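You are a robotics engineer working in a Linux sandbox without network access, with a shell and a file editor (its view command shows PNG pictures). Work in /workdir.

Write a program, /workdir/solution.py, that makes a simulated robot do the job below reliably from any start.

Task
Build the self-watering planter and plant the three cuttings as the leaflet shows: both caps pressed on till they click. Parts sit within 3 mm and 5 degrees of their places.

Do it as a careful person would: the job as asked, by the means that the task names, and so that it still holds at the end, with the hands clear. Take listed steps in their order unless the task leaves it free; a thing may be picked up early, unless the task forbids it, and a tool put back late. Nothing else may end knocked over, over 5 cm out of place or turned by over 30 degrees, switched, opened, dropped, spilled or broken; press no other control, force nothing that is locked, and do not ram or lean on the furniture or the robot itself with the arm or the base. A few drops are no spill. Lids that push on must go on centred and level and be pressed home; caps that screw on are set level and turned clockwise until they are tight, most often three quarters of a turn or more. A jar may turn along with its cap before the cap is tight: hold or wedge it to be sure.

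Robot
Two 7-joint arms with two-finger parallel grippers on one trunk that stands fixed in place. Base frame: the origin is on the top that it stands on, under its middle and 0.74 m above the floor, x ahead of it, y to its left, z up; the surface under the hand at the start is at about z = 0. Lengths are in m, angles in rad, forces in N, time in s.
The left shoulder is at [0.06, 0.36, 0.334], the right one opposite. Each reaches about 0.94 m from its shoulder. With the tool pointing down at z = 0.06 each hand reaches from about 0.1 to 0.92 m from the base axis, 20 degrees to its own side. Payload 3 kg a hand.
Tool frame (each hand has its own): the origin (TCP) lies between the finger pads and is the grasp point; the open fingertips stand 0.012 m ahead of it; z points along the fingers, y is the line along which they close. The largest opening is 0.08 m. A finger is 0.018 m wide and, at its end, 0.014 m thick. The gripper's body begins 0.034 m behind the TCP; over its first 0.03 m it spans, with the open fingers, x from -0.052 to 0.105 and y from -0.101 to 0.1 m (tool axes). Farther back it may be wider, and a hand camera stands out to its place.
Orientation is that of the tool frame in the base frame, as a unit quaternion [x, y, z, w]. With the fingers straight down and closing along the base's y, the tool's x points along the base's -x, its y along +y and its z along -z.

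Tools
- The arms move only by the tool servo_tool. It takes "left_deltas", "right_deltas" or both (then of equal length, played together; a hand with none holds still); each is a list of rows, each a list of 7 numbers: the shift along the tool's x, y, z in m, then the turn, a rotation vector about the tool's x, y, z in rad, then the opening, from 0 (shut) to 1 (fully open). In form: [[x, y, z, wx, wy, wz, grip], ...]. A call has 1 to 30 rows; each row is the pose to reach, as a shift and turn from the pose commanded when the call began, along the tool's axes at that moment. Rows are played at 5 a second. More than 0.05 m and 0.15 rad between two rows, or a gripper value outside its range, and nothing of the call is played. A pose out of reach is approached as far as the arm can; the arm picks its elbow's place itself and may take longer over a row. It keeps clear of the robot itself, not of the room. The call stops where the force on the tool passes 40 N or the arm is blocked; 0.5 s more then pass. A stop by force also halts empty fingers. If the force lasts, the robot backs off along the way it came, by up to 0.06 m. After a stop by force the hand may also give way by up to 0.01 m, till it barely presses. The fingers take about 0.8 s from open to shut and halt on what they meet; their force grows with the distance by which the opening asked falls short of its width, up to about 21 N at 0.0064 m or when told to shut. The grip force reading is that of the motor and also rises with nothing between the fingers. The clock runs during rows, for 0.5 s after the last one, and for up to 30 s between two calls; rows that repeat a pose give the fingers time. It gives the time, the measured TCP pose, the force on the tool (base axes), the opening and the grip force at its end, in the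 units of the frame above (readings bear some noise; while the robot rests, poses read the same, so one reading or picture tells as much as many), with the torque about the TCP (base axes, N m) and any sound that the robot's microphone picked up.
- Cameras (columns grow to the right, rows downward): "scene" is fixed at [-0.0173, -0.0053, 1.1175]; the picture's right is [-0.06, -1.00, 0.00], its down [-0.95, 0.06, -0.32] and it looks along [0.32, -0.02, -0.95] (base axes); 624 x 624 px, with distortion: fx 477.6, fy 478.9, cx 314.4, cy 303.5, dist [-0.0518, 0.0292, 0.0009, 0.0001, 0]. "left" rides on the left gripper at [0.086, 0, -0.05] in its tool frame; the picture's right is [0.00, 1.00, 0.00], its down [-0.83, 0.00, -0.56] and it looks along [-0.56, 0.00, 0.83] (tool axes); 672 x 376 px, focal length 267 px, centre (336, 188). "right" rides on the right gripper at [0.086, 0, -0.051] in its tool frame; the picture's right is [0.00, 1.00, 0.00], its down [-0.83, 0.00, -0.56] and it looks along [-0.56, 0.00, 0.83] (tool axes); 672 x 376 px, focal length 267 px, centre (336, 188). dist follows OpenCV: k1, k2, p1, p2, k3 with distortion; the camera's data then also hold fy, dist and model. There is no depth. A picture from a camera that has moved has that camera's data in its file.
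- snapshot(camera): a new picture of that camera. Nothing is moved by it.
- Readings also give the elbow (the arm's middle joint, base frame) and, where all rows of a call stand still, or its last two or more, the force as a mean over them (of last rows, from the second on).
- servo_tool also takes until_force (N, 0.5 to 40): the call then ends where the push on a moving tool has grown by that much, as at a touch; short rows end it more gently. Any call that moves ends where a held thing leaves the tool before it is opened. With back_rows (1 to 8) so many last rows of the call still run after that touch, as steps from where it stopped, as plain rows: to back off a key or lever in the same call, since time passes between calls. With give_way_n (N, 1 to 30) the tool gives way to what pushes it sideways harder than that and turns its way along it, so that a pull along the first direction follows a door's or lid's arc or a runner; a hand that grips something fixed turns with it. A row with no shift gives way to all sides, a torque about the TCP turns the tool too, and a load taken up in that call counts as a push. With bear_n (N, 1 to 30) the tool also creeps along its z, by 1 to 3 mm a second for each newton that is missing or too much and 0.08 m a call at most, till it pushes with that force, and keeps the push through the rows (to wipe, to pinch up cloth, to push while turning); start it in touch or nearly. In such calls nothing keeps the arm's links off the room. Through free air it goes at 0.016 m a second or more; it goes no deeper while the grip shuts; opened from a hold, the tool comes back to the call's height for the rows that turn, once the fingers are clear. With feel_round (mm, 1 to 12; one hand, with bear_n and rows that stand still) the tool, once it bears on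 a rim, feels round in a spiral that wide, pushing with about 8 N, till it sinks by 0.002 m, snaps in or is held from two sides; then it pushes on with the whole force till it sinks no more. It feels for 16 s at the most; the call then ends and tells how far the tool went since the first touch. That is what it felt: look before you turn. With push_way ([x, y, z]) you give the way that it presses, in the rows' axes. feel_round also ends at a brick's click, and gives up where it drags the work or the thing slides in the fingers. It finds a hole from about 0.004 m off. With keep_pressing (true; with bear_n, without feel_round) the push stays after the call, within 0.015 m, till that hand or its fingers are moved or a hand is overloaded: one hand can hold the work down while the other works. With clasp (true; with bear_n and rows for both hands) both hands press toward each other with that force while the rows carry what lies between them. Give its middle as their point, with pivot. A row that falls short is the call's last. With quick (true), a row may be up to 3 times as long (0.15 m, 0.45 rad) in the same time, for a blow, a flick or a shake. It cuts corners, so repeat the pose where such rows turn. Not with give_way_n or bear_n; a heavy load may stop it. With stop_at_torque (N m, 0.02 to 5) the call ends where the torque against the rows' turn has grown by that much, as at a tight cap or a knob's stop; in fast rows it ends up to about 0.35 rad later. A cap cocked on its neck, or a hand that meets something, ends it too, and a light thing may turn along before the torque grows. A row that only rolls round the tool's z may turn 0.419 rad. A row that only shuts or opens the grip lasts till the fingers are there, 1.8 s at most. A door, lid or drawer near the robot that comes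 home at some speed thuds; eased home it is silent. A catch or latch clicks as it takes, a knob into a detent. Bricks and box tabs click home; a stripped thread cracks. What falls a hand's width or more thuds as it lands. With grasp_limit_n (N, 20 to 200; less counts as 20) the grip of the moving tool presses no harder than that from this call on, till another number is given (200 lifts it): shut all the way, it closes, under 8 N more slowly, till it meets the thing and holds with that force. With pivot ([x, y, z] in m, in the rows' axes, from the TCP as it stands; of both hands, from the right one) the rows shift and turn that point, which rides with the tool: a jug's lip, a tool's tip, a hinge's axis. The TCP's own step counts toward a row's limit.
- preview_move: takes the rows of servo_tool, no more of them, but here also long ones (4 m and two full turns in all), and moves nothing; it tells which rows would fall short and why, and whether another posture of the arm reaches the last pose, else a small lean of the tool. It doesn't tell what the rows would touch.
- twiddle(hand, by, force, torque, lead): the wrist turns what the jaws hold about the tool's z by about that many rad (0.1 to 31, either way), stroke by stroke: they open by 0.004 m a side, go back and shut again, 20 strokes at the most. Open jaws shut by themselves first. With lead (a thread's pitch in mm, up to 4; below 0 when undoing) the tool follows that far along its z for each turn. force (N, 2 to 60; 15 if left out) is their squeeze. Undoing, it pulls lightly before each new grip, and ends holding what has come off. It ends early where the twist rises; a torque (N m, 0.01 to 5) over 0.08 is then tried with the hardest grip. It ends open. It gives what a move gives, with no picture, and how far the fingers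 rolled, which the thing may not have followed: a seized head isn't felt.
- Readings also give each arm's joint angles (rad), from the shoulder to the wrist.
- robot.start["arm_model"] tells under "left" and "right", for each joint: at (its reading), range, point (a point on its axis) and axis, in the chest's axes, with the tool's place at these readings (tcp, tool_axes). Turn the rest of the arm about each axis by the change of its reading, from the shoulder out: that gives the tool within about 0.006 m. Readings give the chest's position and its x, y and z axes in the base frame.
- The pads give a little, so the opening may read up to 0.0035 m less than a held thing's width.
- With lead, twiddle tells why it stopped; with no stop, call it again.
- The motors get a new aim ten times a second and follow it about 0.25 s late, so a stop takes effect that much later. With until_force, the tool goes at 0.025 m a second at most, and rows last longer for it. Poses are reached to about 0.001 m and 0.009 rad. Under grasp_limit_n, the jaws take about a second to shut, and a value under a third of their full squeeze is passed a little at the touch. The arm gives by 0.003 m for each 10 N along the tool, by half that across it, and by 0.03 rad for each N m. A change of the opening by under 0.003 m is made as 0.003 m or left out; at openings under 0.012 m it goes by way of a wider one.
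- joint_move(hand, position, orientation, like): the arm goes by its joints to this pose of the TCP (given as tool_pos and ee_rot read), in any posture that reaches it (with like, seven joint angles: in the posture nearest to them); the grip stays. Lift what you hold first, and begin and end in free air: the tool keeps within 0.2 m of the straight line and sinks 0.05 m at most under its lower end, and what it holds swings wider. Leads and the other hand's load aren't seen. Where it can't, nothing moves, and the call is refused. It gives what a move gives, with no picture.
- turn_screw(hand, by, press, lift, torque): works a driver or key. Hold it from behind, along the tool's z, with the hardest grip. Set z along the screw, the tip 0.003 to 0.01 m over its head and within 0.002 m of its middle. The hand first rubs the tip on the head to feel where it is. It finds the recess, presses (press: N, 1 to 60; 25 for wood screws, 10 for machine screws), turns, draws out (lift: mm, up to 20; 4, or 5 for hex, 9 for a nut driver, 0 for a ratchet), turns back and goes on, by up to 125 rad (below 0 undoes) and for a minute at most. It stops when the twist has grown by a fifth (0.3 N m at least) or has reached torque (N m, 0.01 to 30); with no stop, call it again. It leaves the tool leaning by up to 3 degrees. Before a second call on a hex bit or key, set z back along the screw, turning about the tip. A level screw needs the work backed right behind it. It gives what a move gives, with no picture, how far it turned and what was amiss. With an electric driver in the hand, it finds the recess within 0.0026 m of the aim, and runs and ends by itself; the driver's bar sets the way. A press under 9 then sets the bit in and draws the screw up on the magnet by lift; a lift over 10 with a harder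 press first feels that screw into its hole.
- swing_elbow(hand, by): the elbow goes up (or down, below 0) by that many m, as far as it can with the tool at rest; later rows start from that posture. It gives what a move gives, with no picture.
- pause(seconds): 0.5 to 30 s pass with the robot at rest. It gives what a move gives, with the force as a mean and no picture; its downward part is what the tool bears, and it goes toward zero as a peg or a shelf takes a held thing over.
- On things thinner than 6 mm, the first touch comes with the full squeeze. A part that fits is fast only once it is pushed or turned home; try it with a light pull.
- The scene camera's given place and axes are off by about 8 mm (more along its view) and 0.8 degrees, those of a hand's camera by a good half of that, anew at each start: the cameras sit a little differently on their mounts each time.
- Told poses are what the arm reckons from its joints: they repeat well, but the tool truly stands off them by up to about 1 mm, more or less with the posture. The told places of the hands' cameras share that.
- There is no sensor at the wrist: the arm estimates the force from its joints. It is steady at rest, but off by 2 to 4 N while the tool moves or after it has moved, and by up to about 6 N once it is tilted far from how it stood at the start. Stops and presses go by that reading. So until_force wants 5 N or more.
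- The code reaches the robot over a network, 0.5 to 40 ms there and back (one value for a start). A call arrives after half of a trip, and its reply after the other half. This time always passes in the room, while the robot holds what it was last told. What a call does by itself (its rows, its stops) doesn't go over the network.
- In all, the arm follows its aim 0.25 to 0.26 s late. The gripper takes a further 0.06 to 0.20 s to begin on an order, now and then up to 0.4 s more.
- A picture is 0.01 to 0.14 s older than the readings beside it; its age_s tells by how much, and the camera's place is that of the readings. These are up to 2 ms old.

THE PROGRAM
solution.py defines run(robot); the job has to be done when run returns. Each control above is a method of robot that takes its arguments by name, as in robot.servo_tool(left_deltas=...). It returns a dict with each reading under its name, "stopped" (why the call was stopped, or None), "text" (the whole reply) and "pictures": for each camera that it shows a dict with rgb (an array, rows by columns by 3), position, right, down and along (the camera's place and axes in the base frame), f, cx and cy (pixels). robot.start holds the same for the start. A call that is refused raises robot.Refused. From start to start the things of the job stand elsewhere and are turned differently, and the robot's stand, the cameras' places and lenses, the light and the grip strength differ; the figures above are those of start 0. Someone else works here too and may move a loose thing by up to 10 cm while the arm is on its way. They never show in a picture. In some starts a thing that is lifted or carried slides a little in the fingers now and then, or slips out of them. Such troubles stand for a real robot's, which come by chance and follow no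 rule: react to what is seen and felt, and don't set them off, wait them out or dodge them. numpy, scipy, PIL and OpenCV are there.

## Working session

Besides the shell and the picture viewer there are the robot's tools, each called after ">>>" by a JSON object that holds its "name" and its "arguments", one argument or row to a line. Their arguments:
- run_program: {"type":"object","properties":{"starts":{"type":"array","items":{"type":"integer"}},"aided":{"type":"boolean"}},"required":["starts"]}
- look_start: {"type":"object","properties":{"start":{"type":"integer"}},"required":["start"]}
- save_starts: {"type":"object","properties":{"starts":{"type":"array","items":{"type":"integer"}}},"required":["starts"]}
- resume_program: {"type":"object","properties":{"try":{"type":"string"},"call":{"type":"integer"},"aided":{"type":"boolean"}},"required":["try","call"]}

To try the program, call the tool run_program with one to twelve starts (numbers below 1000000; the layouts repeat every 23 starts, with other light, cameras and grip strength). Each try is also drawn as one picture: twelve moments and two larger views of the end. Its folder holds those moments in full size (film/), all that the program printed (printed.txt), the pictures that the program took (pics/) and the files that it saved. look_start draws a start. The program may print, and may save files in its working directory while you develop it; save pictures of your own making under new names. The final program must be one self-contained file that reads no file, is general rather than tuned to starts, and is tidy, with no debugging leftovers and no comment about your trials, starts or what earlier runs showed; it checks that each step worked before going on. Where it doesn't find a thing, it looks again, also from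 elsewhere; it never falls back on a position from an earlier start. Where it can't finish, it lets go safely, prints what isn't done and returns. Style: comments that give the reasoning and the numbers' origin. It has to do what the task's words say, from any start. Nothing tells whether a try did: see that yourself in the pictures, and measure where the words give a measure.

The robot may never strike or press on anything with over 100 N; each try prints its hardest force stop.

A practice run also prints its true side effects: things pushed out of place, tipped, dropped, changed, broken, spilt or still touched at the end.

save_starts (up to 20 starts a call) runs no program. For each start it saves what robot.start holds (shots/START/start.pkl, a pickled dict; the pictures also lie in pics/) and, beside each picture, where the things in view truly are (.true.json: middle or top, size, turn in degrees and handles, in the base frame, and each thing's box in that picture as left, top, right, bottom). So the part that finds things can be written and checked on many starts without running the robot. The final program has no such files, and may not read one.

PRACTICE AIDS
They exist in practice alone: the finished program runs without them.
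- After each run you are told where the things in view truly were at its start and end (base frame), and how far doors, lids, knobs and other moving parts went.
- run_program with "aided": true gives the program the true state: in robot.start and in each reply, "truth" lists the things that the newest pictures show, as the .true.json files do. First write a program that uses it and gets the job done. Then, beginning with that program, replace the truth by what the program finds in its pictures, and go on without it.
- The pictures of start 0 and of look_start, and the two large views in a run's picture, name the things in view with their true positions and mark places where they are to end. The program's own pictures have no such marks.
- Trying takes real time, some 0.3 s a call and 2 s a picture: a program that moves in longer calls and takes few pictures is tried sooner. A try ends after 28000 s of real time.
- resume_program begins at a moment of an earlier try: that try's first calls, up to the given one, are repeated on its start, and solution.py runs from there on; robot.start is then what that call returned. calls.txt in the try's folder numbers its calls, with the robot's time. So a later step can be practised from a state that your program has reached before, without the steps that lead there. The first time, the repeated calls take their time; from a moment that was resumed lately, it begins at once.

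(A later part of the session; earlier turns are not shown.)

```bash
cd /workdir && cat src/e_view.py src/f_find.py
```

```text
# ----------------------------------------------------------------------------- pictures

# A colour's tones are the logarithms of its brightness, of red over green and of blue over green.
# Light and shade change only the first. DARK is added to each level to calm the grain in shadows.
TONES, DARK = np.array([[1 / 3, 1, 0], [1 / 3, -1, -1], [1 / 3, 0, 1]], np.float32), 12
TABLE_RGB = np.array([62, 78, 73])      # each camera's gains are set so that the table reads this
# The things' tones as measured in such pictures, and then how far each of the three spreads.
COLOURS = {
    "table": (4.4, -0.2, -0.06, 0.35, 0.03, 0.025), "room": (4.8, -0.03, 0.02, 0.6, 0.04, 0.06),
    "grey": (4.3, -0.03, -0.01, 0.3, 0.025, 0.025), "white": (5.35, -0.02, -0.01, 0.15, 0.025, 0.025),
    "print": (5.0, -0.01, -0.03, 0.4, 0.035, 0.035), "wood": (4.7, 0.15, -0.29, 0.3, 0.025, 0.035),
    "cane": (4.4, 0.18, -0.48, 0.25, 0.04, 0.055), "cream": (4.65, 0.035, -0.155, 0.35, 0.035, 0.025),
    "clear": (4.9, -0.1, -0.01, 0.18, 0.025, 0.02), "blue": (4.3, -0.41, 0.39, 0.55, 0.13, 0.09),
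    "clay": (3.9, 0.59, -0.23, 0.5, 0.12, 0.07), "red": (4.1, 0.95, -0.2, 0.35, 0.13, 0.1),
    "green": (3.8, -0.66, -0.43, 0.35, 0.1, 0.08), "leaf": (3.9, -0.35, -0.48, 0.3, 0.09, 0.12),
    "brown": (3.7, 0.09, -0.12, 0.25, 0.06, 0.06)}


def edge_strength(slopes, brighter):
    """How clear edges are, from rows of the colours' slopes across them (see circle_mark)."""
    return np.where(brighter[:, None] == 0, np.linalg.norm(slopes, axis=2),
                    (-brighter[:, None] * slopes.sum(2) / np.sqrt(3)).clip(0))


class View:
    """A picture of a hand's camera, with where it was taken and what of the robot is in it."""

    def __init__(self, arm, picture, balls, held=None):
        self.arm, self.balls = arm, balls
        self.rgb = picture["rgb"]
        self.told = camera_pose(picture)
        self.focal = picture["f"]
        self.centre = np.array([picture["cx"], picture["cy"]]) - 0.5    # pixels count from 0
        self.tool = self.told @ inverse(arm.mount)      # has one more digit than the tool's reading
        self.width = arm.width
        self.held = held and Thing(held.shape, self.tool @ arm.hold)

    @property
    def pose(self):
        return self.told @ self.arm.camera_error

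    def local(self, points):
        pose = self.pose
        return (points - pose[:3, 3]) @ pose[:3, :3]

    def pixels(self, points):
        local = self.local(points)
        return self.focal * local[..., :2] / np.maximum(local[..., 2:], 0.001) + self.centre

    def points(self, pixels, depths):
        """The points that lie behind these pixels, this far along the camera's axis."""
        flat = np.c_[(pixels - self.centre) / self.focal, np.ones(len(pixels))]
        return placed(self.pose, flat * np.reshape(depths, (-1, 1)))

    def sample(self, image, pixels):
        pixels = pixels.astype(np.float32)
        return cv2.remap(image, pixels[..., 0], pixels[..., 1], cv2.INTER_LINEAR,
                         borderMode=cv2.BORDER_REPLICATE)

    def to_robot(self, points):
        """At which share of the way to each point the line of sight meets the fingers or links."""
        eye = self.pose[:3, 3]
        lows, highs = (corners[:4, None] for corners in hand_boxes(self.width))
        start = placed(inverse(self.tool), eye)
        rays = placed(inverse(self.tool), points) - start + 1e-9
        meets = np.stack([(lows - 0.001 - start) / rays, (highs + 0.001 - start) / rays])
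        enter, leave = meets.min(0).max(2), meets.max(0).min(2)
        shares = np.where(enter < leave, enter / 1.1, np.inf).min(0)        # with their shadows
        middles = self.balls[:, :3] - eye
        nearest = unit(points - eye) @ middles.T
        inside = nearest ** 2 - (np.sum(middles * middles, 1) - self.balls[:, 3] ** 2)
        k, ball = np.nonzero((inside > 0) & (nearest > 0))
        reach = nearest[k, ball] - np.sqrt(inside[k, ball])
        np.minimum.at(shares, k, reach / np.linalg.norm(points[k] - eye, axis=1))
        return shares

    def to_things(self, points, things):
        """At which share of the way to each point the line of sight first meets one of the things,
        and that thing's colour there."""
        shares, colours = np.full(len(points), np.inf), np.full(len(points), None)
        eye = self.pose[:3, 3]
        ways = unit(points - eye)
        for thing in things:
            back = inverse(thing.pose)
            for piece in thing.shape.pieces:
                toward = placed(thing.pose, piece.middle) - eye
                near = np.flatnonzero(toward @ toward - (ways @ toward) ** 2 < piece.extent ** 2)
                if len(near):
                    enter, leave = piece.span(placed(back, eye), placed(back, points[near]))
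                    met = (enter < leave) & (enter < shares[near]) & (leave > 0)
                    shares[near[met]] = enter[met]
                    colours[near[met]] = piece.colour or thing.shape.colour
        return shares, colours

    def behind_things(self, points, things, reach=0.995):
        return self.to_things(points, things)[0] < reach

    @cached_property
    def tones(self):
        return np.log(cv2.GaussianBlur(self.rgb * self.arm.gains, (0, 0), 0.7) + DARK) @ TONES

    def likeness(self, colour):
        """How well each pixel fits the colour, from 0 to 1; 0.5 at three spreads off."""
        means, spreads = np.array(COLOURS[colour]).reshape(2, 3)
        off = cv2.transform(self.tones, np.c_[np.diag(1 / spreads), -means / spreads])
        return 1 / (1 + np.square(cv2.transform(off * off, np.full((1, 3), 1 / 9))))

    def backdrop(self, things, table):
        """What the picture would show if there were only these things on the table: the depth at
        each pixel, how well the pixel fits a colour that would be there or just beside it, and
        whether two colours meet there."""
        height, width = self.rgb.shape[:2]
        rows, columns = np.mgrid[1.5:height:4, 1.5:width:4]
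        eye = self.pose[:3, 3]
        ends = self.points(np.c_[columns.ravel(), rows.ravel()], 1.0)
        floor = eye[2] / np.maximum(eye[2] - ends[:, 2], 0.01)
        spots = (eye + floor[:, None] * (ends - eye))[:, :2]
        depths, colours = self.to_things(ends, things + [self.held] * bool(self.held))
        colours[depths == np.inf] = "room"
        colours[(depths == np.inf) & ((spots > table[0]) & (spots < table[1])).all(1)] = "table"
        robot = self.to_robot(ends)
        colours[robot < np.minimum(depths, floor)] = "room"

        def enlarged(values, widen=1):
            image = cv2.dilate(values.reshape(rows.shape).astype(np.float32), np.ones((widen, widen)))
            return cv2.resize(image, (width, height), interpolation=cv2.INTER_NEAREST)

        areas = {colour: enlarged(colours == colour, 3) for colour in set(colours)}
        fits = np.max([self.likeness(colour) * area for colour, area in areas.items()], 0)
        return enlarged(np.minimum.reduce([depths, floor, robot])), fits, sum(areas.values()) > 1

    @cached_property
    def bare(self):
        """1 where the picture shows nothing but the table for 2 px around."""
        return cv2.erode((self.likeness("table") > 0.5).astype(np.float32), np.ones((5, 5)))

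    def misses(self, thing):
        """Whether the picture shows the bare table where much of the thing should be."""
        probes = placed(thing.pose, thing.shape.probes)
        pixels = self.pixels(probes[self.frames(probes)])
        return len(pixels) > len(probes) / 2 and self.sample(self.bare, pixels[None]).mean() > 0.4

    def frames(self, points):
        pixels = self.pixels(points)
        return ((self.local(points)[:, 2] > 0.03) & (pixels > 3).all(1)
                & (pixels < np.array(self.rgb.shape[1::-1]) - 4).all(1))

    def sees(self, points, things=()):
        seen = self.frames(points)
        seen[seen] = self.to_robot(points[seen]) > 1
        seen[seen] = ~self.behind_things(points[seen], things)
        return seen

    def edges_of(self, thing, others):
        """Where the picture should show edges of the thing: points on it, the edges' outward
        directions in the picture, and which side is the brighter (see circle_mark)."""
        shape, found = thing.shape, []
        if self.local(thing.middle)[2] < 0.03:
            return np.zeros((0, 3)), np.zeros((0, 2)), np.zeros(0)
        for piece in shape.outlined:
            corners = placed(thing.pose, piece.corners)
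            pixels = self.pixels(corners)
            loop = cv2.convexHull(pixels.astype(np.float32), returnPoints=False)[:, 0]
            loop = np.r_[loop, loop[0]]
            sides = np.diff(pixels[loop], axis=0)
            marks = np.r_[0, np.cumsum(np.linalg.norm(sides, axis=1))]
            places = np.interp(np.arange(0.5, marks[-1], max(2.0, marks[-1] / 160)),
                               marks, np.arange(len(loop)))
            k, share = places.astype(int), (places % 1)[:, None]
            points = corners[loop[k]] * (1 - share) + corners[loop[k + 1]] * share
            normals = unit(sides[k, ::-1] * [1, -1])
            # An outline that lies over another piece of the same thing shows no sure edge.
            beside = self.points(self.pixels(points) + 1.5 * normals, self.local(points)[:, 2])
            free = ~self.behind_things(beside, [thing], reach=np.inf)
            found.append((points[free], normals[free], np.zeros(free.sum())))
        if shape.marks and (self.pose[:3, 3] - thing.middle) @ thing.pose[:3, 2] > 0:
            points = placed(thing.pose, shape.marks[0])
            outward = shape.marks[1] @ thing.pose[:3, :3].T
            along = self.pixels(points + 1e-4 * np.cross(thing.pose[:3, 2], outward)) - self.pixels(points)
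            free = ~self.behind_things(points + 0.001 * thing.pose[:3, 2], [thing])
            found.append((points[free], unit(along[free, ::-1] * [-1, 1]), shape.marks[2][free]))
        if not found:
            return np.zeros((0, 3)), np.zeros((0, 2)), np.zeros(0)
        points, normals, brighter = (np.concatenate(column) for column in zip(*found))
        seen = self.sees(points, others)
        return points[seen], normals[seen], brighter[seen]

    @cached_property
    def slopes(self):
        """How each colour changes per pixel, to the right and downward."""
        image = cv2.GaussianBlur(self.rgb.astype(np.float32), (0, 0), 0.8)
        return [cv2.Sobel(image, -1, dx, 1 - dx, scale=1 / 8) for dx in (1, 0)]

    def best_shift(self, pixels, normals, brighter, reach):
        """The shift within reach (px) that lays most of these edges on edges of the picture."""
        shifts = np.mgrid[-reach:reach + 1, -reach:reach + 1].reshape(2, -1).T
        some = slice(None, None, len(pixels) // 150 + 1)
        slopes = sum(self.sample(image, pixels[some, None] + shifts) * normals[some, k, None, None]
                     for k, image in enumerate(self.slopes))
        shown = np.tanh(edge_strength(slopes, brighter[some]) / 12).mean(0)
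        return shifts[np.argmax(shown * (1 - 0.15 * np.sum(shifts ** 2, 1) / reach ** 2))]

    def nearest_edges(self, pixels, normals, brighter, reach):
        """How far out along the normals the clearest edge within reach (px) lies, and whether
        there is one."""
        steps = np.arange(-reach - 2, reach + 2.01, 0.5)
        line = pixels[:, None] + steps[:, None] * normals[:, None]
        aside = (normals[:, ::-1] * [1, -1])[:, None]
        image = self.rgb.astype(np.float32)
        colours = np.mean([self.sample(image, line + k * aside) for k in (-0.7, 0, 0.7)], 0)
        slopes = 2 * gaussian_filter1d(colours, 1.4, axis=1, order=1)       # per pixel
        strength = edge_strength(slopes, brighter)
        peaks = ((strength >= np.roll(strength, 1, 1)) & (strength >= np.roll(strength, -1, 1))
                 & (np.abs(steps) <= reach))
        best = np.argmax(strength * peaks * np.exp(-0.5 * (steps / reach) ** 2), 1)
        best, row = best.clip(1, len(steps) - 2), np.arange(len(pixels))
        before, top, after = (strength[row, best + k] for k in (-1, 0, 1))
        offsets = steps[best] + 0.25 * (before - after) / np.minimum(before - 2 * top + after, -1e-6)
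        return offsets, peaks[row, best] & (top > 3)        # grain stays under 3 levels a pixel


def colour_shown(thing, views, others):
    """How well the views show the thing's colour where they see it, from 0 to 1; 1 if they do not."""
    probes, fits = placed(thing.pose, thing.shape.probes), []
    for view in views:
        pixels = view.pixels(probes[view.sees(probes, others + [view.held] * bool(view.held))])
        fits += list(view.sample(view.likeness(thing.shape.colour), pixels[None])[0]) if len(pixels) else []
    return np.mean(fits) if len(fits) > 10 else 1.0


def align(thing, views, others, spread, reach=0.006, frame=None, calibrate=None):
    """Moves the thing till its edges lie on those in the views. Returns the share of them that
    is found there and their number.

    spread says how far it may have shifted along, and turned about, the axes of frame (the
    base's, at the thing's middle, if left out); 0 holds it. reach is how far off it may be at
    first. With calibrate, an arm, that arm's camera error is solved for as well.
    """
    frame = pose_of(thing.middle) if frame is None else frame
    # The unknowns: the thing's shift and turn, the camera's, and how far blur widens outlines.
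    spread = np.r_[spread, np.repeat([0.006, 0.01], 3) * (calibrate is not None), 0.3]
    total, support = np.zeros(13), np.zeros(0, bool)
    for first, share in zip([True] + [False] * 5, (1, 0.7, 0.5, 0.3, 0, 0)):
        slopes, errors, scales, found = [], [], [], []
        for view in views:
            hiding = others + ([view.held] if view.held and not thing.held else [])
            points, normals, brighter = view.edges_of(thing, hiding)
            if not len(points):
                continue
            local = view.local(points)
            pixel_reach = round(np.clip(share * reach * view.focal / np.median(local[:, 2]), 2, 14))
            pixels, shift = view.pixels(points), np.zeros(2)
            if first:
                shift = view.best_shift(pixels, normals, brighter, pixel_reach)
                pixel_reach = max(pixel_reach // 2, 2)
            offsets, good = view.nearest_edges(pixels + shift, normals, brighter, pixel_reach)
            # How a point's picture moves along its normal as the point moves.
            pull = view.focal / local[:, 2:] * np.c_[
                normals, -np.sum(normals * local[:, :2], 1) / local[:, 2]]
            framed = pull @ view.pose[:3, :3].T @ frame[:3, :3]
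            slopes.append(np.c_[
                framed, np.cross(placed(inverse(frame), points), framed),
                -np.c_[pull, np.cross(local, pull)] * (view.arm is calibrate), brighter == 0])
            errors.append(offsets + normals @ shift - total[12] * (brighter == 0))
            scales.append(np.full(len(points), pixel_reach / 5 + np.linalg.norm(shift) / 3))
            found.append(good)
        if not slopes:
            return 0.0, 0
        slopes, errors, scales, found = map(np.concatenate, (slopes, errors, scales, found))
        slopes, step = slopes * spread, np.zeros(13)
        for _ in range(6):
            # Cauchy weights. Neighbouring points err alike, so each counts as if 1.5 px off.
            weights = found / (1 + ((errors - slopes @ step) / scales) ** 2) / 1.5 ** 2
            step = np.linalg.solve(slopes.T * weights @ slopes + np.eye(13),
                                   slopes.T * weights @ errors - total / np.maximum(spread, 1e-9))
        support = found & (np.abs(errors - slopes @ step) < 1)
        step *= spread
        total += step
        thing.pose = frame @ moved(turn(*step[3:6]), step[:3]) @ inverse(frame) @ thing.pose
        if calibrate is not None:
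            calibrate.camera_error = calibrate.camera_error @ moved(turn(*step[9:12]), step[6:9])
    return support.mean(), len(support)


# ----------------------------------------------------------------------------- finding things

def set_gains(arm, views):
    """Sets the camera's gains by the table, whose dull green fills most of the views."""
    pixels = np.vstack([cv2.blur(view.rgb, (4, 4))[::4, ::4].reshape(-1, 3) for view in views])
    tones = np.log(pixels + float(DARK)) @ TONES
    table = (np.abs(tones - COLOURS["table"][:3]) < [1, 0.09, 0.12]).all(1)
    if table.mean() > 0.05:
        arm.gains = (TABLE_RGB / np.median(pixels[table], 0)).astype(np.float32)


class Evidence:
    """What the views say of a colour at each point of a lattice over an area of the table: up to
    1 for each view that shows it there, down to -1 for each that shows just what the map has behind
    that point. Views in which the map's things or the robot hide the point have no say."""

    STEP = np.array([3, 3, 6]) * MM

    def __init__(self, views, colour, things, table, area, height=0.2):
        self.corner = np.r_[area[0], 0.003]
        size = np.ceil((np.r_[area[1], height] - self.corner) / self.STEP).astype(int)
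        self.votes, self.voters = np.zeros((2, *size[::-1]), np.float32)
        xs, ys = np.arange(size[0], dtype=np.float32), np.arange(size[1], dtype=np.float32)[:, None]
        for view in views:
            depths, backdrop, borders = view.backdrop(things, table)
            say = view.likeness(colour) - backdrop * (colour != "table")
            say[borders & (say > 0)] *= 0.5     # where two colours blur, they may pass for a third
            layers = np.dstack([say, depths + 0.002])
            lens = np.array([[view.focal, 0, view.centre[0]], [0, view.focal, view.centre[1]], [0, 0, 1]])
            to_pixels = lens @ (inverse(view.pose) @ pose_of(self.corner, np.diag(self.STEP)))[:3]
            for level in range(size[2]):
                warp = np.c_[to_pixels[:, :2], to_pixels[:, 2:] @ [level, 1]].astype(np.float32)
                said, limit = cv2.split(cv2.warpPerspective(
                    layers, warp, tuple(size[:2]), flags=cv2.WARP_INVERSE_MAP | cv2.INTER_NEAREST))
                depth = warp[2, 0] * xs + (warp[2, 1] * ys + warp[2, 2])
                seen = (depth > 0.03) & (depth < limit)
                self.votes[level] += said * seen
                self.voters[level] += seen

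    def at(self, poses, points):
        """The votes and the voters at a thing's points, in a row for each of its poses. Outside
        the lattice all speaks against it."""
        points = points @ poses[:, :3, :3].swapaxes(1, 2) + poses[:, None, :3, 3]
        cells = np.moveaxis((points - self.corner) / self.STEP, -1, 0)[::-1]
        cells[0] = cells[0].clip(0)
        return map_coordinates(self.votes, cells, order=1, cval=-1), map_coordinates(self.voters, cells, order=1, cval=2)

    def merits(self, poses, probes, halo=()):
        """For each pose the mean say at the probes, less what speaks for the colour in the halo.
        What few views see counts for less."""
        votes, voters = self.at(poses, probes)
        merits = votes.mean(1) / (voters.mean(1) + 0.7)
        if len(halo):
            votes, voters = self.at(poses, halo)
            merits -= (votes.clip(0) / (voters + 0.7)).mean(1)
        return merits

    def best_points(self, count, random):
        """Points drawn from those with the best say."""
        say = self.votes / (self.voters + 1.5)
        cells = np.argwhere(say >= say.max() - 0.4 * abs(say.max()))
        return self.corner + cells[random.integers(len(cells), size=count), ::-1] * self.STEP


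def table_edges(views):
    """The corners of the table (least and greatest x and y), as far as the views show it."""
    area = np.array([[-0.1, -1.2], [1.2, 1.2]])
    evidence = Evidence(views, "table", [], area, area, 0.004)
    green = (evidence.votes[0] > 0.4 * np.maximum(evidence.voters[0], 1)).astype(np.uint8)
    cells = np.argwhere(cv2.morphologyEx(green, cv2.MORPH_OPEN, np.ones((15, 15))))[:, ::-1]
    if not len(cells):
        raise Trouble("the table is not to be seen")
    corners = area[0] + np.array([cells.min(0), cells.max(0)]) * Evidence.STEP[:2]
    corners[0, 0] = min(corners[0, 0], -0.03)       # the near edge lies behind the robot's feet
    return corners


def search(shape, evidence, random, count=6000):
    """The poses of the shape that the evidence bears out best, and how well each.

    A candidate is the x and y of its middle, its height over the table, and its heading, tilt
    and spin. Heights and tilts below 0 count as 0: most things stand upright on the table, so any
    other pose has to be borne out a little better. What is not picked up is always upright, and
    the leaflet faces the robot.
    """
    def poses_of(draws):
        lift, tilt = draws[:, [2, 4]].clip(0, [0.2, 0.3 if shape is DECK else np.pi]).T * bool(shape.grips)
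        heading = 0.7 * np.sin(draws[:, 3]) - np.pi / 2 if shape is LEAFLET else draws[:, 3]
        poses = turns_about(2, heading) @ turns_about(1, tilt) @ turns_about(2, draws[:, 5] * (tilt > 0))
        lowest = (poses[:, 2, :3] @ shape.corners.T).min(1)
        return moved(poses, np.c_[draws[:, :2] - poses[:, :2, :3] @ shape.middle, lift - lowest])

    def merits(draws):
        return evidence.merits(poses_of(draws), shape.probes, shape.halo) - 0.04 * (draws[:, [2, 4]] > 0).sum(1)

    # Each first candidate has one of its probes on a point with a good say.
    draws = np.c_[np.zeros((count, 3)), random.uniform(-np.pi, np.pi, (count, 3))]
    draws[::4, 4] = np.pi / 2
    draws[:, 4] *= bool(shape.grips) and shape is not DECK
    poses = poses_of(draws)
    probes = shape.probes[random.integers(len(shape.probes), size=count), :, None]
    draws[:, :3] = evidence.best_points(count, random) - (poses[:, :3, :3] @ probes)[..., 0] - poses[:, :3, 3]
    draws[random.uniform(size=count) < 0.6, 2] = -0.01
    merit = merits(draws)
    changes = np.r_[np.full(3, 0.002 + 0.1 * shape.extent), 0.15 if shape.large else 0.3, 0.2, 0.3]
    for generation in range(12):
        # Of those at about the same spot, the best few of each tilt stay, so that rivals live on.
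        keep, crowd = [], max(4 - generation // 2, 1)
        for k in np.argsort(-merit):
            alike = ((np.linalg.norm(draws[keep, :2] - draws[k, :2], axis=1) < shape.extent)
                     & (np.abs(draws[keep, 4].clip(0) - max(draws[k, 4], 0)) < 0.5))
            keep += [k] * bool(alike.sum() < crowd)
            if len(keep) >= 8 * crowd:
                break
        changed = draws[keep, None] + 0.8 ** generation * changes * random.normal(size=(len(keep), 50, 6))
        if shape.large:     # a long thing fits nearly as well when it is slid along itself
            changed[:, 30:] = draws[keep, None]
            changed[:, 30:, :2] += poses_of(draws[keep])[:, None, :2, 0] * random.uniform(-0.12, 0.12, (len(keep), 20, 1))
        changed[:, 0] = draws[keep]
        changed[draws[keep, 4] <= 0, :, 4] = 0
        found = merits(changed.reshape(-1, 6)).reshape(len(keep), -1)
        draws, merit = changed[np.arange(len(keep)), found.argmax(1)], found.max(1)
    best = [k for k in np.argsort(-merit)[:5] if merit[k] > max(merit.max() - 0.15, 0.12)]
    return zip(poses_of(draws)[best], merit[best])


def settle(thing, views, others):
    """Fits a thing that is roughly found to its edges. Returns the share of them that is there."""
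    free = bool(thing.shape.grips)
    for reach in (0.01, 0.005) if thing.shape.large else (0.005,):
        spin = reach / max(thing.shape.extent, 0.02)
        align(thing, views, others, np.r_[reach, reach, free * np.array([0.003, 0.05, 0.05]), spin], reach)
    # What is nearly upright, or nearly on the table, is taken to be so.
    if tilt_of(thing.pose) < 0.15:
        thing.pose = moved(thing.set_down(thing.middle * [1, 1, 0], True), thing.bottom * UP)
    on_table = thing.bottom < 0.0025
    thing.pose = moved(thing.pose, -thing.bottom * on_table * UP)
    spread = [0.002, 0.002, 0.002 * (not on_table), 0, 0, 0.05 * (thing.shape.turns or not thing.standing)]
    return align(thing, views, others, spread, 0.003)[0]


def twins_of(shape, pose):
    """The poses that colour alone does not tell from this one."""
    twists = (turns_about(2, np.arange(4) * np.pi / 2) if shape is BOARD else
              turns_about(2, [0, np.pi]) if shape in (TROUGH, DECK) else
              turns_about(0, [0] if shape in (LEAFLET, ARCH, CUTTING) else [0, np.pi]))
    return pose @ moved(twists, shape.middle) @ pose_of(-shape.middle)


def spin_by_leaves(cutting, views, others, table):
    leaves = Evidence(views, "leaf", others, table, cutting.middle[:2] + [[-0.08], [0.08]])
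    blades = np.vstack([piece.skin for piece in CUTTING.pieces if piece.colour == "leaf"])
    spun = cutting.pose @ turns_about(2, np.arange(90) * 4 * DEG)
    cutting.pose = spun[leaves.merits(spun, blades).argmax()]


def calibrate(trough, views):
    """Measures the trough, and how far each camera stands off its told place, in views of the
    trough from several sides. Which way round it stands shows only now."""
    arms, trials = list({view.arm: None for view in views}), []
    for pose in twins_of(TROUGH, trough.pose):
        trough.pose, supports = pose, []
        for arm in arms:
            arm.camera_error = np.eye(4)
        for shift, reach, both in ((0.006, 0.016, False), (0.003, 0.008, False), (0.002, 0.003, True)):
            supports = [align(trough, [view for view in views if both or view.arm is arm], [],
                              [shift, shift, 0, 0, 0, 0.02], reach, calibrate=arm)[0] for arm in arms]
        trials.append((min(supports), trough.pose, [arm.camera_error for arm in arms]))
    support, trough.pose, errors = max(trials, key=lambda trial: trial[0])
    for arm, error in zip(arms, errors):
        arm.camera_error = error
    return support


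def find(shape, views, things, table, area, random):
    """A thing of this shape that the views show in the area and that is not among the things on
    the map; or None. Both its colour and its edges have to be there."""
    evidence = Evidence(views, shape.colour, things, table, area, 0.03 if shape is LEAFLET else max(shape.height + 0.08, 0.15))
    best, best_merit = None, 0.8
    find.log = []  # DEV
    for pose, merit in search(shape, evidence, random):
        for twin in twins_of(shape, pose):
            thing = Thing(shape, twin)
            if shape is CUTTING:
                spin_by_leaves(thing, views, things, table)
            # A thing is rather upright than on its side, and rather so than upside down.
            whole = 2 * merit + settle(thing, views, things) + 0.05 * thing.pose[2, 2]
            find.log.append((whole, merit, *thing.middle / MM, tilt_of(thing.pose) / DEG))  # DEV
            if whole > best_merit:
                best, best_merit = thing, whole
    if best:
        # From afar, only plain cases are taken for sure. Leaves and the clear cap's mouth need a close look.
        best.sure = shape.large or (best_merit > 1.3 and tilt_of(best.pose) < 0.01 and shape not in (CUTTING, GAUGE_CAP))
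    return best
```

```bash
cd /workdir && cat src/d_plan.py
```

```text
# ----------------------------------------------------------------------------- planning

# The least gap to other things for each box of the hand. The fingers work close to things by
# nature and are placed most exactly, so what they have to spare counts two or three times.
HAND_GAPS = np.array([1, 1, 2, 2, 4, 4, 4, 4, 4]) * MM
HAND_WEIGHTS = np.array([3, 3, 2, 2, 1, 1, 1, 1, 1])
LINK_GAP = 0.01
SELF_GAP = 0.022        # the controller falls short of poses where the robot is nearer to itself
# What the hand, the links and the robot against itself should have to spare beyond that.
LIKED_SPARE = np.array([12, 30, 20]) * MM
# How far each joint stays from the ends of its range. Near those of the wrist the controller
# swings the elbow far out, so they are given a wide berth.
LEAST_SLACK = np.array([0.1, 0.1, 0.1, 0.03, 0.2, 0.12, 0.2])
LIKED_SLACK = np.array([0.4, 0.4, 0.4, 0.2, 0.8, 0.4, 0.7])
UNFIT = 100             # added to the cost of a plan that breaks one of these limits
EASY = 3.0              # a plan that costs no more than this is not worth a detour
HOVER = 0.015           # a part is first measured this far over all that is round its place
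LATTICE_CORNER, LATTICE_STEP, LATTICE_SIZE = np.array([-110, -130, -190]) * MM, 0.002, (126, 131, 118)


def fixed_balls(arms, bracket_less=0.0):
    """Balls (x, y, z, radius) for the arms' feet and columns, the camera post and its bracket."""
    column = [[0, 0, z, radius] for z, radius in (
        (0.02, 0.078), (0.06, 0.072), (0.1, 0.066), (0.14, 0.062), (0.18, 0.06), (0.22, 0.06),
        (0.26, 0.06))] + [[x, y, 0.03, 0.06] for x in (-0.04, -0.1) for y in (-0.04, 0.04)]
    bracket = np.array([[0, 0, 0.01, 0.05], [0, 0, 0.06, 0.04]] + [
        [x, 0, 0.11, 0.03] for x in (-0.08, -0.04, 0, 0.02, 0.045)]) - [0, 0, 0, bracket_less]
    pole = [[-0.15 * (z - 0.05), 0, z, 0.03] for z in np.arange(0.15, 0.95, 0.04)]
    return np.vstack([*(np.array(column) + [*arm.base, 0] for arm in arms), bracket, pole])


def box_distance(low, high, x, y, z):
    """How far points lie outside a box; below 0 inside."""
    beyond = [np.abs(v - (a + b) / 2) - (b - a) / 2 for v, a, b in zip((x, y, z), low, high)]
    return (np.sqrt(sum(np.maximum(v, 0) ** 2 for v in beyond))
            + np.minimum(np.maximum(np.maximum(beyond[0], beyond[1]), beyond[2]), 0))


@lru_cache(maxsize=16)
def hand_lattice(opening_mm):
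    """What the hand has to spare against a point, for a lattice of points in the tool frame."""
    axes = np.ix_(*(corner + LATTICE_STEP * np.arange(size)
                    for corner, size in zip(LATTICE_CORNER, LATTICE_SIZE)))
    spare = np.full(LATTICE_SIZE, 0.03, np.float32)
    for low, high, least, weight in zip(*hand_boxes(opening_mm * MM), HAND_GAPS, HAND_WEIGHTS):
        distance = box_distance(low, high, *axes)
        np.minimum(spare, weight * (distance - least), out=spare, casting="unsafe")
    return spare


def hand_to_table(poses, opening):
    """What the hand has to spare against the table, at each tool pose. The table's height is
    known best of all, so this counts three times."""
    lows, highs = hand_boxes(opening)
    heights = (poses[:, None, 2, 3] + poses[:, 2, :3] @ (lows + highs).T / 2
               - np.abs(poses[:, 2, :3]) @ (highs - lows).T / 2)
    return 3 * ((heights - HAND_GAPS) * HAND_WEIGHTS).min(1)


def hand_to_points(poses, opening, points):
    """What the hand has to spare against the points, at each tool pose."""
    lattice, spare = hand_lattice(round(opening / MM)), np.full(len(poses), 0.03)
    to_cells = (pose_of(LATTICE_STEP / 2 - LATTICE_CORNER) @ inverse(poses) / LATTICE_STEP).astype(np.float32)
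    hearts = poses[:, :3, 3] - 0.07 * poses[:, :3, 2]       # all of the hand lies within 0.15 m
    points = points[((points > hearts.min(0) - 0.15) & (points < hearts.max(0) + 0.15)).all(1)]
    for first in range(0, len(poses) if len(points) else 0, 16):
        batch = to_cells[first:first + 16]
        cells = (batch[:, :3, :3] @ points.T.astype(np.float32) + batch[:, :3, 3:]).astype(np.int32)
        spare[first:first + 16] = lattice.take(
            np.ravel_multi_index(cells.swapaxes(0, 1), LATTICE_SIZE, mode="clip")).min(1)
    return spare


def hand_to_balls(poses, opening, balls):
    """The gap between the hand and the nearest ball, at each tool pose."""
    local = (balls[..., :3] - poses[:, None, :3, 3]) @ poses[:, :3, :3]
    k, i = np.nonzero(np.linalg.norm(local + [0, 0, 0.07], axis=2) < 0.27)
    radii = np.broadcast_to(balls[..., 3], local.shape[:2])[k, i]
    gaps = np.full(len(poses), 0.07)
    for low, high in zip(*hand_boxes(opening)):
        np.minimum.at(gaps, k, box_distance(low, high, *local[k, i].T) - radii)
    return gaps


def strain(*shares, unfit=UNFIT):
    """What it costs each plan to have only these shares of the room that it would like to spare."""
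    shares = np.column_stack(shares)
    worst = shares.min(1)
    return 2 * ((1 - shares.clip(-3, 1)) ** 2).sum(1) + (worst < 0) * (unfit - 10 * worst)


def cheapest(plans):
    return min(filter(None, plans), key=lambda plan: plan.cost, default=None)


class Place:
    """Where a thing is or is to go: its pose, how far straight up it has to be lifted from there,
    and in how many ways it may be turned about the vertical (0: any)."""

    def __init__(self, pose, lift=PICK_LIFT, turns=1):
        self.pose, self.lift, self.turns = pose, lift, turns

    def turned(self, shape, shares):
        """Its poses for these shares of a full turn."""
        shares = np.floor(shares * self.turns) / self.turns if self.turns else shares
        middle = placed(self.pose, shape.middle)
        return moved(turns_about(2, 2 * np.pi * shares) @ moved(self.pose, -middle), middle)

    def nearest(self, shape, pose):
        """Of its poses, the one that is turned least from this."""
        poses = self.turned(shape, np.arange(1440) / 1440)
        return poses[np.sum(poses[:, :3, :3] * pose[:3, :3], (1, 2)).argmax()]


class Way:
    """A checked way for a hand: in along its fingers from a gate in free air, then straight down
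    to the goal. gate_joints is the arm's posture at the gate."""

    def __init__(self, goal, lift, gate_joints=None, cost=0.0):
        self.goal, self.lift, self.gate_joints, self.cost = goal, lift, gate_joints, cost
        self.above = moved(goal, lift * UP)
        self.gate = self.above @ pose_of([0, 0, -0.05])

    def steps(self):
        """Poses along the way, from the goal outward."""
        rises = np.linspace(0, self.lift, int(self.lift / 0.035) + 2)
        return [*(moved(self.goal, rise * UP) for rise in rises), (self.above + self.gate) / 2, self.gate]


class Transfer:
    """One hand's plan for taking a thing by a grip and putting it in a place, while the other arm
    waits in the posture aside. hold is the thing's pose in the tool frame."""

    def __init__(self, thing, grip, hold, arm, aside, pick, put, place, cost):
        self.thing, self.grip, self.hold, self.arm, self.aside = thing, grip, hold, arm, aside
        self.pick, self.put, self.place, self.cost = pick, put, place, cost


class Planner:
    """Knows what stands where, and finds grips and ways that touch nothing else."""

    def __init__(self, arms):
        self.arms = arms
        self.things = []
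        self.fixed = fixed_balls(arms)
        # The controller keeps no gap to the post's low bracket, so 4 mm will do there.
        self.guarded = fixed_balls(arms, SELF_GAP - 0.004)
        self.random = np.random.default_rng(0)
        # Until the table's edges are seen, the arms stay about where they start.
        self.fence = np.array([[-0.45, -0.62], [0.73, 0.7]])
        self.table = np.array([[0, -0.4], [0.7, 0.4]])

    def other(self, arm):
        return self.arms[1 - self.arms.index(arm)]

    def all(self, shape):
        return [thing for thing in self.things if thing.shape is shape]

    def rest(self, arm, work=()):
        """The posture in which an arm waits: its hand high over its foot, above all that the
        other does. Its shoulder stands out sideways, so it faces any work near its foot."""
        near = [point[:2] - arm.base[:2] for point in work if np.linalg.norm(point[:2] - arm.base[:2]) < 0.22]
        bearing = np.clip(np.arctan2(near[0][1], near[0][0]), -1, 1) if near else 0.0
        return arm.posture(pose_of(arm.base) @ turn(z=bearing) @ tool_pose([0.3, 0, 0.72]))[0][0]

    def room(self, without=(), added=()):
        """A search tree of points on the things."""
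        things = [thing for thing in self.things if thing not in without and not thing.held]
        points = np.vstack([[[0, 0, 9]], *(placed(thing.pose, thing.shape.skin) for thing in [*things, *added])])
        return cKDTree(points[points[:, 2] > 0.002], balanced_tree=False)

    def spare(self, arm, joints, opening, room, aside):
        """For each posture, what the hand and the links have to spare against the room, and the
        robot against itself, with the other arm in the posture aside."""
        poses, balls = arm.link_balls(joints)
        other_pose, other_balls = self.other(arm).link_balls(aside)
        other_hand = placed(other_pose[0], [[0, y, -0.06] for y in (-0.06, 0, 0.06)]
                            + [[0.07, 0, -0.06], [0, 0, -0.02]])
        robot = np.vstack([self.guarded, np.c_[other_balls[0], Arm.BALLS], np.c_[other_hand, np.full(5, 0.06)]])
        links, radii = balls[:, 4:], Arm.BALLS[4:]      # from the elbow on
        to_things = room.query(links, distance_upper_bound=0.11)[0]
        to_fence = np.minimum(links[..., :2] - self.fence[0], self.fence[1] - links[..., :2]).min(2)
        link_gap = (np.minimum(np.minimum(to_things, to_fence), links[..., 2]) - radii).min(1)
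        palms = poses[:, :2, 3] - 0.07 * poses[:, :2, 2]        # the hand is a ball of 0.1 m here
        link_gap = np.minimum(link_gap, np.minimum(palms - self.fence[0], self.fence[1] - palms).min(1) - 0.1)
        apart = cdist(links.reshape(-1, 3), robot[:, :3]).reshape(len(links), len(radii), -1)
        own = np.dstack([balls[:, :4], np.tile(Arm.BALLS[:4], (len(balls), 1))])
        self_gap = np.minimum.reduce([(apart - robot[:, 3] - radii[:, None]).min((1, 2)),
                                      hand_to_balls(poses, opening, robot), hand_to_balls(poses, opening, own)])
        hand = np.minimum(hand_to_points(poses, opening, room.data), hand_to_table(poses, opening))
        return np.c_[hand, link_gap - LINK_GAP, self_gap - SELF_GAP]

    def load_gaps(self, points, room):
        """The gap between what is carried (a row of points for each pose) and all else."""
        to_robot = (cdist(points.reshape(-1, 3), self.fixed[:, :3]) - self.fixed[:, 3]).min(1)
        to_things = room.query(points, distance_upper_bound=0.04)[0]
        return np.minimum.reduce([to_robot.reshape(to_things.shape), to_things, points[..., 2]]).min(1)

    # -- grips

    def path_costs(self, arm, path, swings, opening, room, aside):
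        """The costs of a batch of short paths (a list of batches of tool poses), and the postures
        at their ends."""
        joints, reached = arm.posture(path[0], swings)
        shares = np.full((len(joints), 10), np.inf)
        for poses in path:
            joints, there = arm.solve(poses, joints, rounds=4)
            reached &= there
            shares = np.minimum(shares, np.c_[self.spare(arm, joints, opening, room, aside) / LIKED_SPARE,
                                              (arm.slack(joints) - LEAST_SLACK) / (LIKED_SLACK - LEAST_SLACK)])
        return (strain(shares) + 2 * UNFIT * ~reached + 0.4 * np.abs(swings)
                + (0.9 - joints[:, 3]).clip(0)                              # an arm stretched out
                + 0.02 * np.abs(joints[:, 6] - arm.joints[6])), joints      # a long turn of the wrist

    def best_way(self, arm, goals, lift, opening, thing, aside):
        """The cheapest Way to one of these tool poses at the thing, or None."""
        costs, joints = self.path_costs(arm, Way(goals, lift).steps(), 0.0, opening, self.room([thing]), aside)
        best = costs.argmin()
        return Way(goals[best], lift, joints[best], costs[best]) if costs[best] < UNFIT else None

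    def poke(self, thing):
        """The arm, its Way and the other arm's posture for pressing on the thing's top with shut,
        upright fingers."""
        top = placed(thing.pose, thing.shape.height * UP)
        goals = np.array([tool_pose(top + FINGERTIP * UP, yaw) for yaw in np.arange(36) * 10 * DEG])
        asides = [self.rest(self.other(arm), [top]) for arm in self.arms]
        ways = [self.best_way(arm, goals, 0.01, 0.0, thing, aside) for arm, aside in zip(self.arms, asides)]
        if not any(ways):
            raise Trouble(f"no hand gets onto the {thing.shape.name}")
        best = ways.index(cheapest(ways))
        return self.arms[best], ways[best], asides[best]

    def way_down(self, arm, place):
        """The Way by which the arm brings its load to the place as it holds it now, or None."""
        goals = place.turned(arm.load.shape, np.arange(72) / 72) @ inverse(arm.hold)
        return self.best_way(arm, goals, place.lift, arm.grip.openings[1], arm.load, self.other(arm).joints)

    def allows(self, pose, opening):
        """Whether a hand with this pose is clear of things and table, if only just."""
        return min(hand_to_points(pose[None], opening, self.room().data)[0],
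                   hand_to_table(pose[None], opening)[0] / 2) > -0.006

    def transfer(self, thing, place=None, start=None, without=(), added=(), enough=1.5):
        """The cheapest Transfer of the thing from start (where it is, if left out) to the place,
        or None. With no place it is only picked up. The search ends at a cost that is enough.

        Among the things the window for a hand may be only a few degrees wide, so grips are drawn
        at random and the best of them are improved by small random changes.
        """
        shape, ends = thing.shape, [start or Place(thing.pose, thing.lift), *([place] if place else [])]
        around = self.room([thing, *without], added)
        best = None
        for grip in shape.grips:
            search = GripSearch(self, thing, grip, ends, around)
            for arm in sorted(self.arms, key=lambda arm: search.reach(arm)):
                if best and best.cost < enough + grip.cost:
                    return best
                best = cheapest([best, search.best(arm, enough)])
        return best

    def free_spots(self, thing, away_from=()):
        """Roomy spots on the table, within easy reach, to set the thing down on; the best first."""
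        xs, ys = (np.arange(low + 0.08, high - 0.08, 0.02) for low, high in self.table.T)
        spots = np.array([[x, y, 0] for x in xs for y in ys])
        room = cKDTree(self.room([thing]).data[1:, :2]).query(spots[:, :2])[0] - thing.shape.radius
        reach = np.array([np.linalg.norm(spots - arm.base, axis=1) for arm in self.arms])
        usable = (room > 0.015) & (reach.min(0) > 0.2) & (spots[:, 0] > 0.15)
        for point in away_from:
            usable &= np.linalg.norm(spots[:, :2] - point[:2], axis=1) > 0.16
        merit = room.clip(0, 0.1) - 0.1 * (reach.max(0) - 0.65).clip(0) - 0.5 * (0.34 - reach.min(0)).clip(0)
        found = []
        while usable.any() and len(found) < 4:
            found.append(spots[usable][merit[usable].argmax()])
            usable &= np.linalg.norm(spots - found[-1], axis=1) > 0.12
        return found

    def stopover(self, thing, place, upright, stops=0):
        """The Transfer that sets the thing down on a free spot, upright or on its side, so that it
        goes on to the place easily; or the first of several that do. Its cost is that of the
        whole way. None if there is none."""
        for spot in self.free_spots(thing)[:3]:
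            onward = self.transfer(thing, place, Place(thing.set_down(spot, upright), turns=0))
            if onward:
                stop = Place(onward.pick.goal @ onward.hold, HOVER, thing.shape.turns if upright else 1)
                first = self.first_move(thing, stop, stops)
                if first:
                    first.cost += onward.cost + 1
                    return first
        return None

    def first_move(self, thing, place, stops=2):
        """The first Transfer of the cheapest way to the place with no more than so many stops."""
        best = self.transfer(thing, place)
        if not stops or (best and best.cost < EASY):
            return best
        alone = self.transfer(thing)
        if not alone or (best and best.cost < alone.cost + 2):
            return best
        if not thing.standing:
            best = cheapest([best, self.stopover(thing, place, False)])
        if stops > 1 and thing.shape.stands and (thing.standing or not best):
            best = cheapest([best, self.stopover(thing, place, True, int(not thing.standing))])
        return best

    def clearing_move(self, thing):
        """If a loose neighbour makes the thing hard to get at: the Transfer that takes that one
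        out of the way. Otherwise None."""
        alone = self.transfer(thing, enough=1)
        limit = alone.cost - 1 if alone else UNFIT
        if limit < 1:
            return None
        near = sorted((other for other in self.things if other is not thing and other.shape.stands
                       and not other.fitted and np.linalg.norm(other.middle - thing.middle) < 0.22),
                      key=lambda other: np.linalg.norm((other.middle - thing.middle)[:2]))
        for gone in [[other] for other in near] + [near] * (len(near) > 1):
            freed = self.transfer(thing, without=gone, enough=1)
            for other in gone if freed and freed.cost < limit else ():
                for spot in self.free_spots(other, [thing.middle]):
                    stop = Place(other.set_down(spot, other.standing), HOVER, 0)
                    move = self.transfer(other, stop)
                    if move and move.cost < limit + 1:
                        return move
        return None

    def early_move(self, thing, place, planter, gone):
        """If the thing will be hard to get at once the parts gone stand in the planter: the Transfer
        that takes it to a free spot now. Otherwise None."""
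        later = self.transfer(thing, without=gone, added=planter, enough=EASY - 1)
        if later and later.cost < EASY:
            return None
        now = self.transfer(thing, enough=1)
        if not now or (later and now.cost > later.cost - 0.5):
            return None
        return self.stopover(thing, place, thing.standing)

    def next_move(self, things, place):
        """The next Transfer toward getting one of the things into the place, or None."""
        best = None
        for thing in sorted(things, key=lambda thing: np.linalg.norm(thing.middle - place.pose[:3, 3])):
            best = cheapest([best, self.transfer(thing, place)])
            if best and best.cost < EASY / 2:
                break
        if best and best.cost < EASY:
            return best
        for thing in [best.thing] if best else things:
            move = self.clearing_move(thing) or cheapest([best, self.first_move(thing, place)])
            if move:
                return move
        return None

    # -- travel through free air

    def route(self, arm, goal, load=()):
        """Postures from where the arm is to the goal posture, with nothing in the way; or None.
        load holds points of what is carried, in the tool frame."""
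        room, start, aside = self.room(), arm.joints, self.other(arm).joints
        carried = np.vstack([[[0, side * (arm.width / 2 + 0.007), 0.008] for side in (-1, 1)], *load])

        def least_spare(joints):
            poses = arm.forward(joints)[0]
            points = carried @ poses[:, :3, :3].swapaxes(1, 2) + poses[:, None, :3, 3]
            return np.minimum(self.spare(arm, joints, arm.width, room, aside).min(1),
                              self.load_gaps(points, room) - 0.004), poses[:, :3, 3]

        def line(a, b):
            return np.linspace(a, b, int(np.abs(b - a).max() / 0.04) + 2)

        # Near the ends there may be as little to spare as there is at them; further on, 20 mm.
        end_spares, ends = least_spare(np.array([start, goal]))

        def is_free(a, b):
            spares, points = least_spare(line(a, b))
            wanted = end_spares - 0.002 + (cdist(points, ends) - 0.04).clip(0) * 0.15
            return (spares >= wanted.min(1).clip(max=0.02)).all()

        # A tree of free lines grows from each end, by tool poses that are raised, drawn toward
        # where the arm is at ease and turned a little at random, till the trees see each other.
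        trees = [[[start]], [[goal]]]
        for attempt in range(300):
            grown, facing = trees[attempt % 2], trees[1 - attempt % 2]
            path = grown[self.random.integers(len(grown))]
            if attempt:
                pose = arm.forward(path[-1])[0][0]
                outward = (pose[:3, 3] - arm.base) * [1, 1, 0]
                easing = unit(outward) * np.clip(np.linalg.norm(outward), 0.36, 0.6) - outward
                stray = self.random.normal(size=7) * min(attempt / 30, 1)
                shift = self.random.uniform(0.02, 0.2) * UP + self.random.uniform() * easing + 0.05 * stray[:3]
                joints, reached = arm.solve(moved(pose @ turn(*0.2 * stray[3:6]), shift),
                                            path[-1] + np.eye(7)[2] * 0.2 * stray[6], rounds=15)
                if not (reached[0] and (arm.slack(joints) > LEAST_SLACK / 2).all() and is_free(path[-1], joints[0])):
                    continue
                path = [*path, joints[0]]
                grown.append(path)
            for rest in [facing[0], *facing[1:][-3:]]:
                if is_free(path[-1], rest[-1]):
                    stops = (path + rest[::-1])[::1 - 2 * (attempt % 2)]
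                    return np.vstack([line(a, b)[1:] for a, b in zip(stops, stops[1:])])
        return None


class GripSearch:
    """Looks for the best way to take a thing by one of its grips from one place to another.

    A candidate is a row of numbers from 0 to 1: four for the hold (see Grip.holds), and for each
    of the two places how the thing is turned there and how far the elbow swings out.
    """

    CHANGES = np.array([0.03, 0.015, 0.2, 0.2, 0.03, 0.1, 0.03, 0.1])

    def __init__(self, planner, thing, grip, ends, around):
        self.planner, self.thing, self.grip, self.ends, self.around = planner, thing, grip, ends, around
        self.middles = [placed(end.pose, thing.shape.middle) for end in ends]
        self.skin = thing.shape.skin[::len(thing.shape.skin) // 40 + 1]
        # The hand alone rules out most candidates, whichever arm it is on. Those that the table
        # only just forbids are mended. Some chance in the choice keeps the candidates varied.
        random = planner.random
        draws = random.uniform(size=(20000, 8))
        draws[:, 5::2] = 0.5 + (draws[:, 5::2] - 0.5) * (random.uniform(size=(len(draws), 1)) < 0.4)
        draws = draws[np.argsort(self.hand_costs(draws) + random.exponential(3, len(draws)))[:1000]]
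        costs = self.table_costs(draws)
        for _ in range(3):
            draws, costs = self.improved(draws, costs, self.table_costs, 4, 0.7)
        costs = self.hand_costs(draws, thorough=True)
        self.draws = draws[np.argsort(costs + random.exponential(1, len(draws)))[:240]]

    def table_costs(self, draws):
        spares = [hand_to_table(poses, opening) for poses, opening in zip(self.goals(draws)[1], self.grip.openings)]
        return strain(np.min(spares, 0) / LIKED_SPARE[0])

    def hand_costs(self, draws, thorough=False):
        holds, goals, costs = self.goals(draws)
        for poses, opening in zip(goals, self.grip.openings):
            spares = [hand_to_table(poses, opening)]
            if thorough:
                spares += [hand_to_points(poses, opening, self.around.data), self.own_spare(holds),
                           hand_to_balls(poses, opening, self.planner.guarded) - SELF_GAP]
            costs += strain(np.min(spares, 0) / LIKED_SPARE[0], unfit=0)
        return costs

    def improved(self, draws, costs, cost_of, tries, size):
        """Each candidate, or the best of so many random changes of it if that is better."""
        random = self.planner.random
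        shape = (len(draws), tries, 8)
        changed = draws[:, None] + size * self.CHANGES * random.normal(size=shape) * (random.uniform(size=shape) < 0.6)
        changed[..., [2, 3, 5, 7]] = changed[..., [2, 3, 5, 7]].clip(0, 1)
        found = cost_of(changed.reshape(-1, 8)).reshape(-1, tries)
        best = changed[np.arange(len(draws)), found.argmin(1)]
        return np.where((found.min(1) < costs)[:, None], best, draws), np.minimum(costs, found.min(1))

    def reach(self, arm):
        """How far the places are from where this arm works best."""
        return sum(abs(np.linalg.norm(middle - arm.base) - 0.47) for middle in self.middles)

    def own_spare(self, holds):
        """What the hand has to spare against the thing itself, whose pose it knows best."""
        return 2 * hand_to_points(inverse(holds), self.grip.openings[0], self.thing.shape.skin)

    def goals(self, draws):
        """The holds, the tool's poses at the places, and what the holds cost."""
        holds, costs = self.grip.holds(*draws[:, :4].T)
        goals = [end.turned(self.thing.shape, draws[:, 4 + 2 * k]) @ inverse(holds)
                 for k, end in enumerate(self.ends)]
        # Upright fingers grip most surely.
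        return holds, goals, costs + sum(0.35 * np.arccos(np.clip(-poses[:, 2, 2], -1, 1)) ** 2 for poses in goals)

    def judge(self, arm, aside, draws):
        holds, goals, costs = self.goals(draws)
        costs += strain(self.own_spare(holds) / LIKED_SPARE[0])
        ways = [Way(poses, end.lift) for poses, end in zip(goals, self.ends)]
        for k, (way, opening) in enumerate(zip(ways, self.grip.openings)):
            swings = 2.4 * (draws[:, 5 + 2 * k] - 0.5)
            more, way.gate_joints = self.planner.path_costs(arm, way.steps(), swings, opening, self.around, aside)
            # The empty hand passes the thing itself on its way in or out.
            passing = [inverse(way.goal @ holds) @ moved(way.goal, rise * UP) for rise in (0.012, 0.024, 0.04)]
            spare = hand_to_points(np.vstack(passing), opening, self.thing.shape.skin).reshape(3, -1).min(0)
            costs = costs + more + strain(spare / 0.002)
            poses = way.gate @ holds
            points = self.skin @ poses[:, :3, :3].swapaxes(1, 2) + poses[:, None, :3, 3]
            costs = costs + strain((self.planner.load_gaps(points, self.around) - 0.006) / 0.015)
        return holds, ways, costs

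    def best(self, arm, enough):
        """The cheapest Transfer by this arm, or None."""
        if max(np.linalg.norm(middle - arm.base) for middle in self.middles) > 0.95:
            return None
        draws = self.draws
        aside = self.planner.rest(self.planner.other(arm), self.middles)
        costs = self.judge(arm, aside, draws)[2]
        for generation in range(12):
            keep = np.argsort(costs)[:max(12 - generation, 4)]
            draws, costs = draws[keep], costs[keep]
            hopeless = costs[0] > UNFIT and costs[0] % UNFIT > 100 / (1 + generation)
            if (generation > 1 and costs[0] < enough) or (generation > 3 and hopeless):
                break
            draws, costs = self.improved(draws, costs, lambda rows: self.judge(arm, aside, rows)[2],
                                         12, 0.85 ** generation)
        if costs.min() >= UNFIT:
            return None
        holds, ways, _ = self.judge(arm, aside, draws[[costs.argmin()]])
        ways = [Way(way.goal[0], way.lift, way.gate_joints[0]) for way in ways]
        return Transfer(self.thing, self.grip, holds[0], arm, aside, ways[0], ways[-1], self.ends[-1], costs.min())
```

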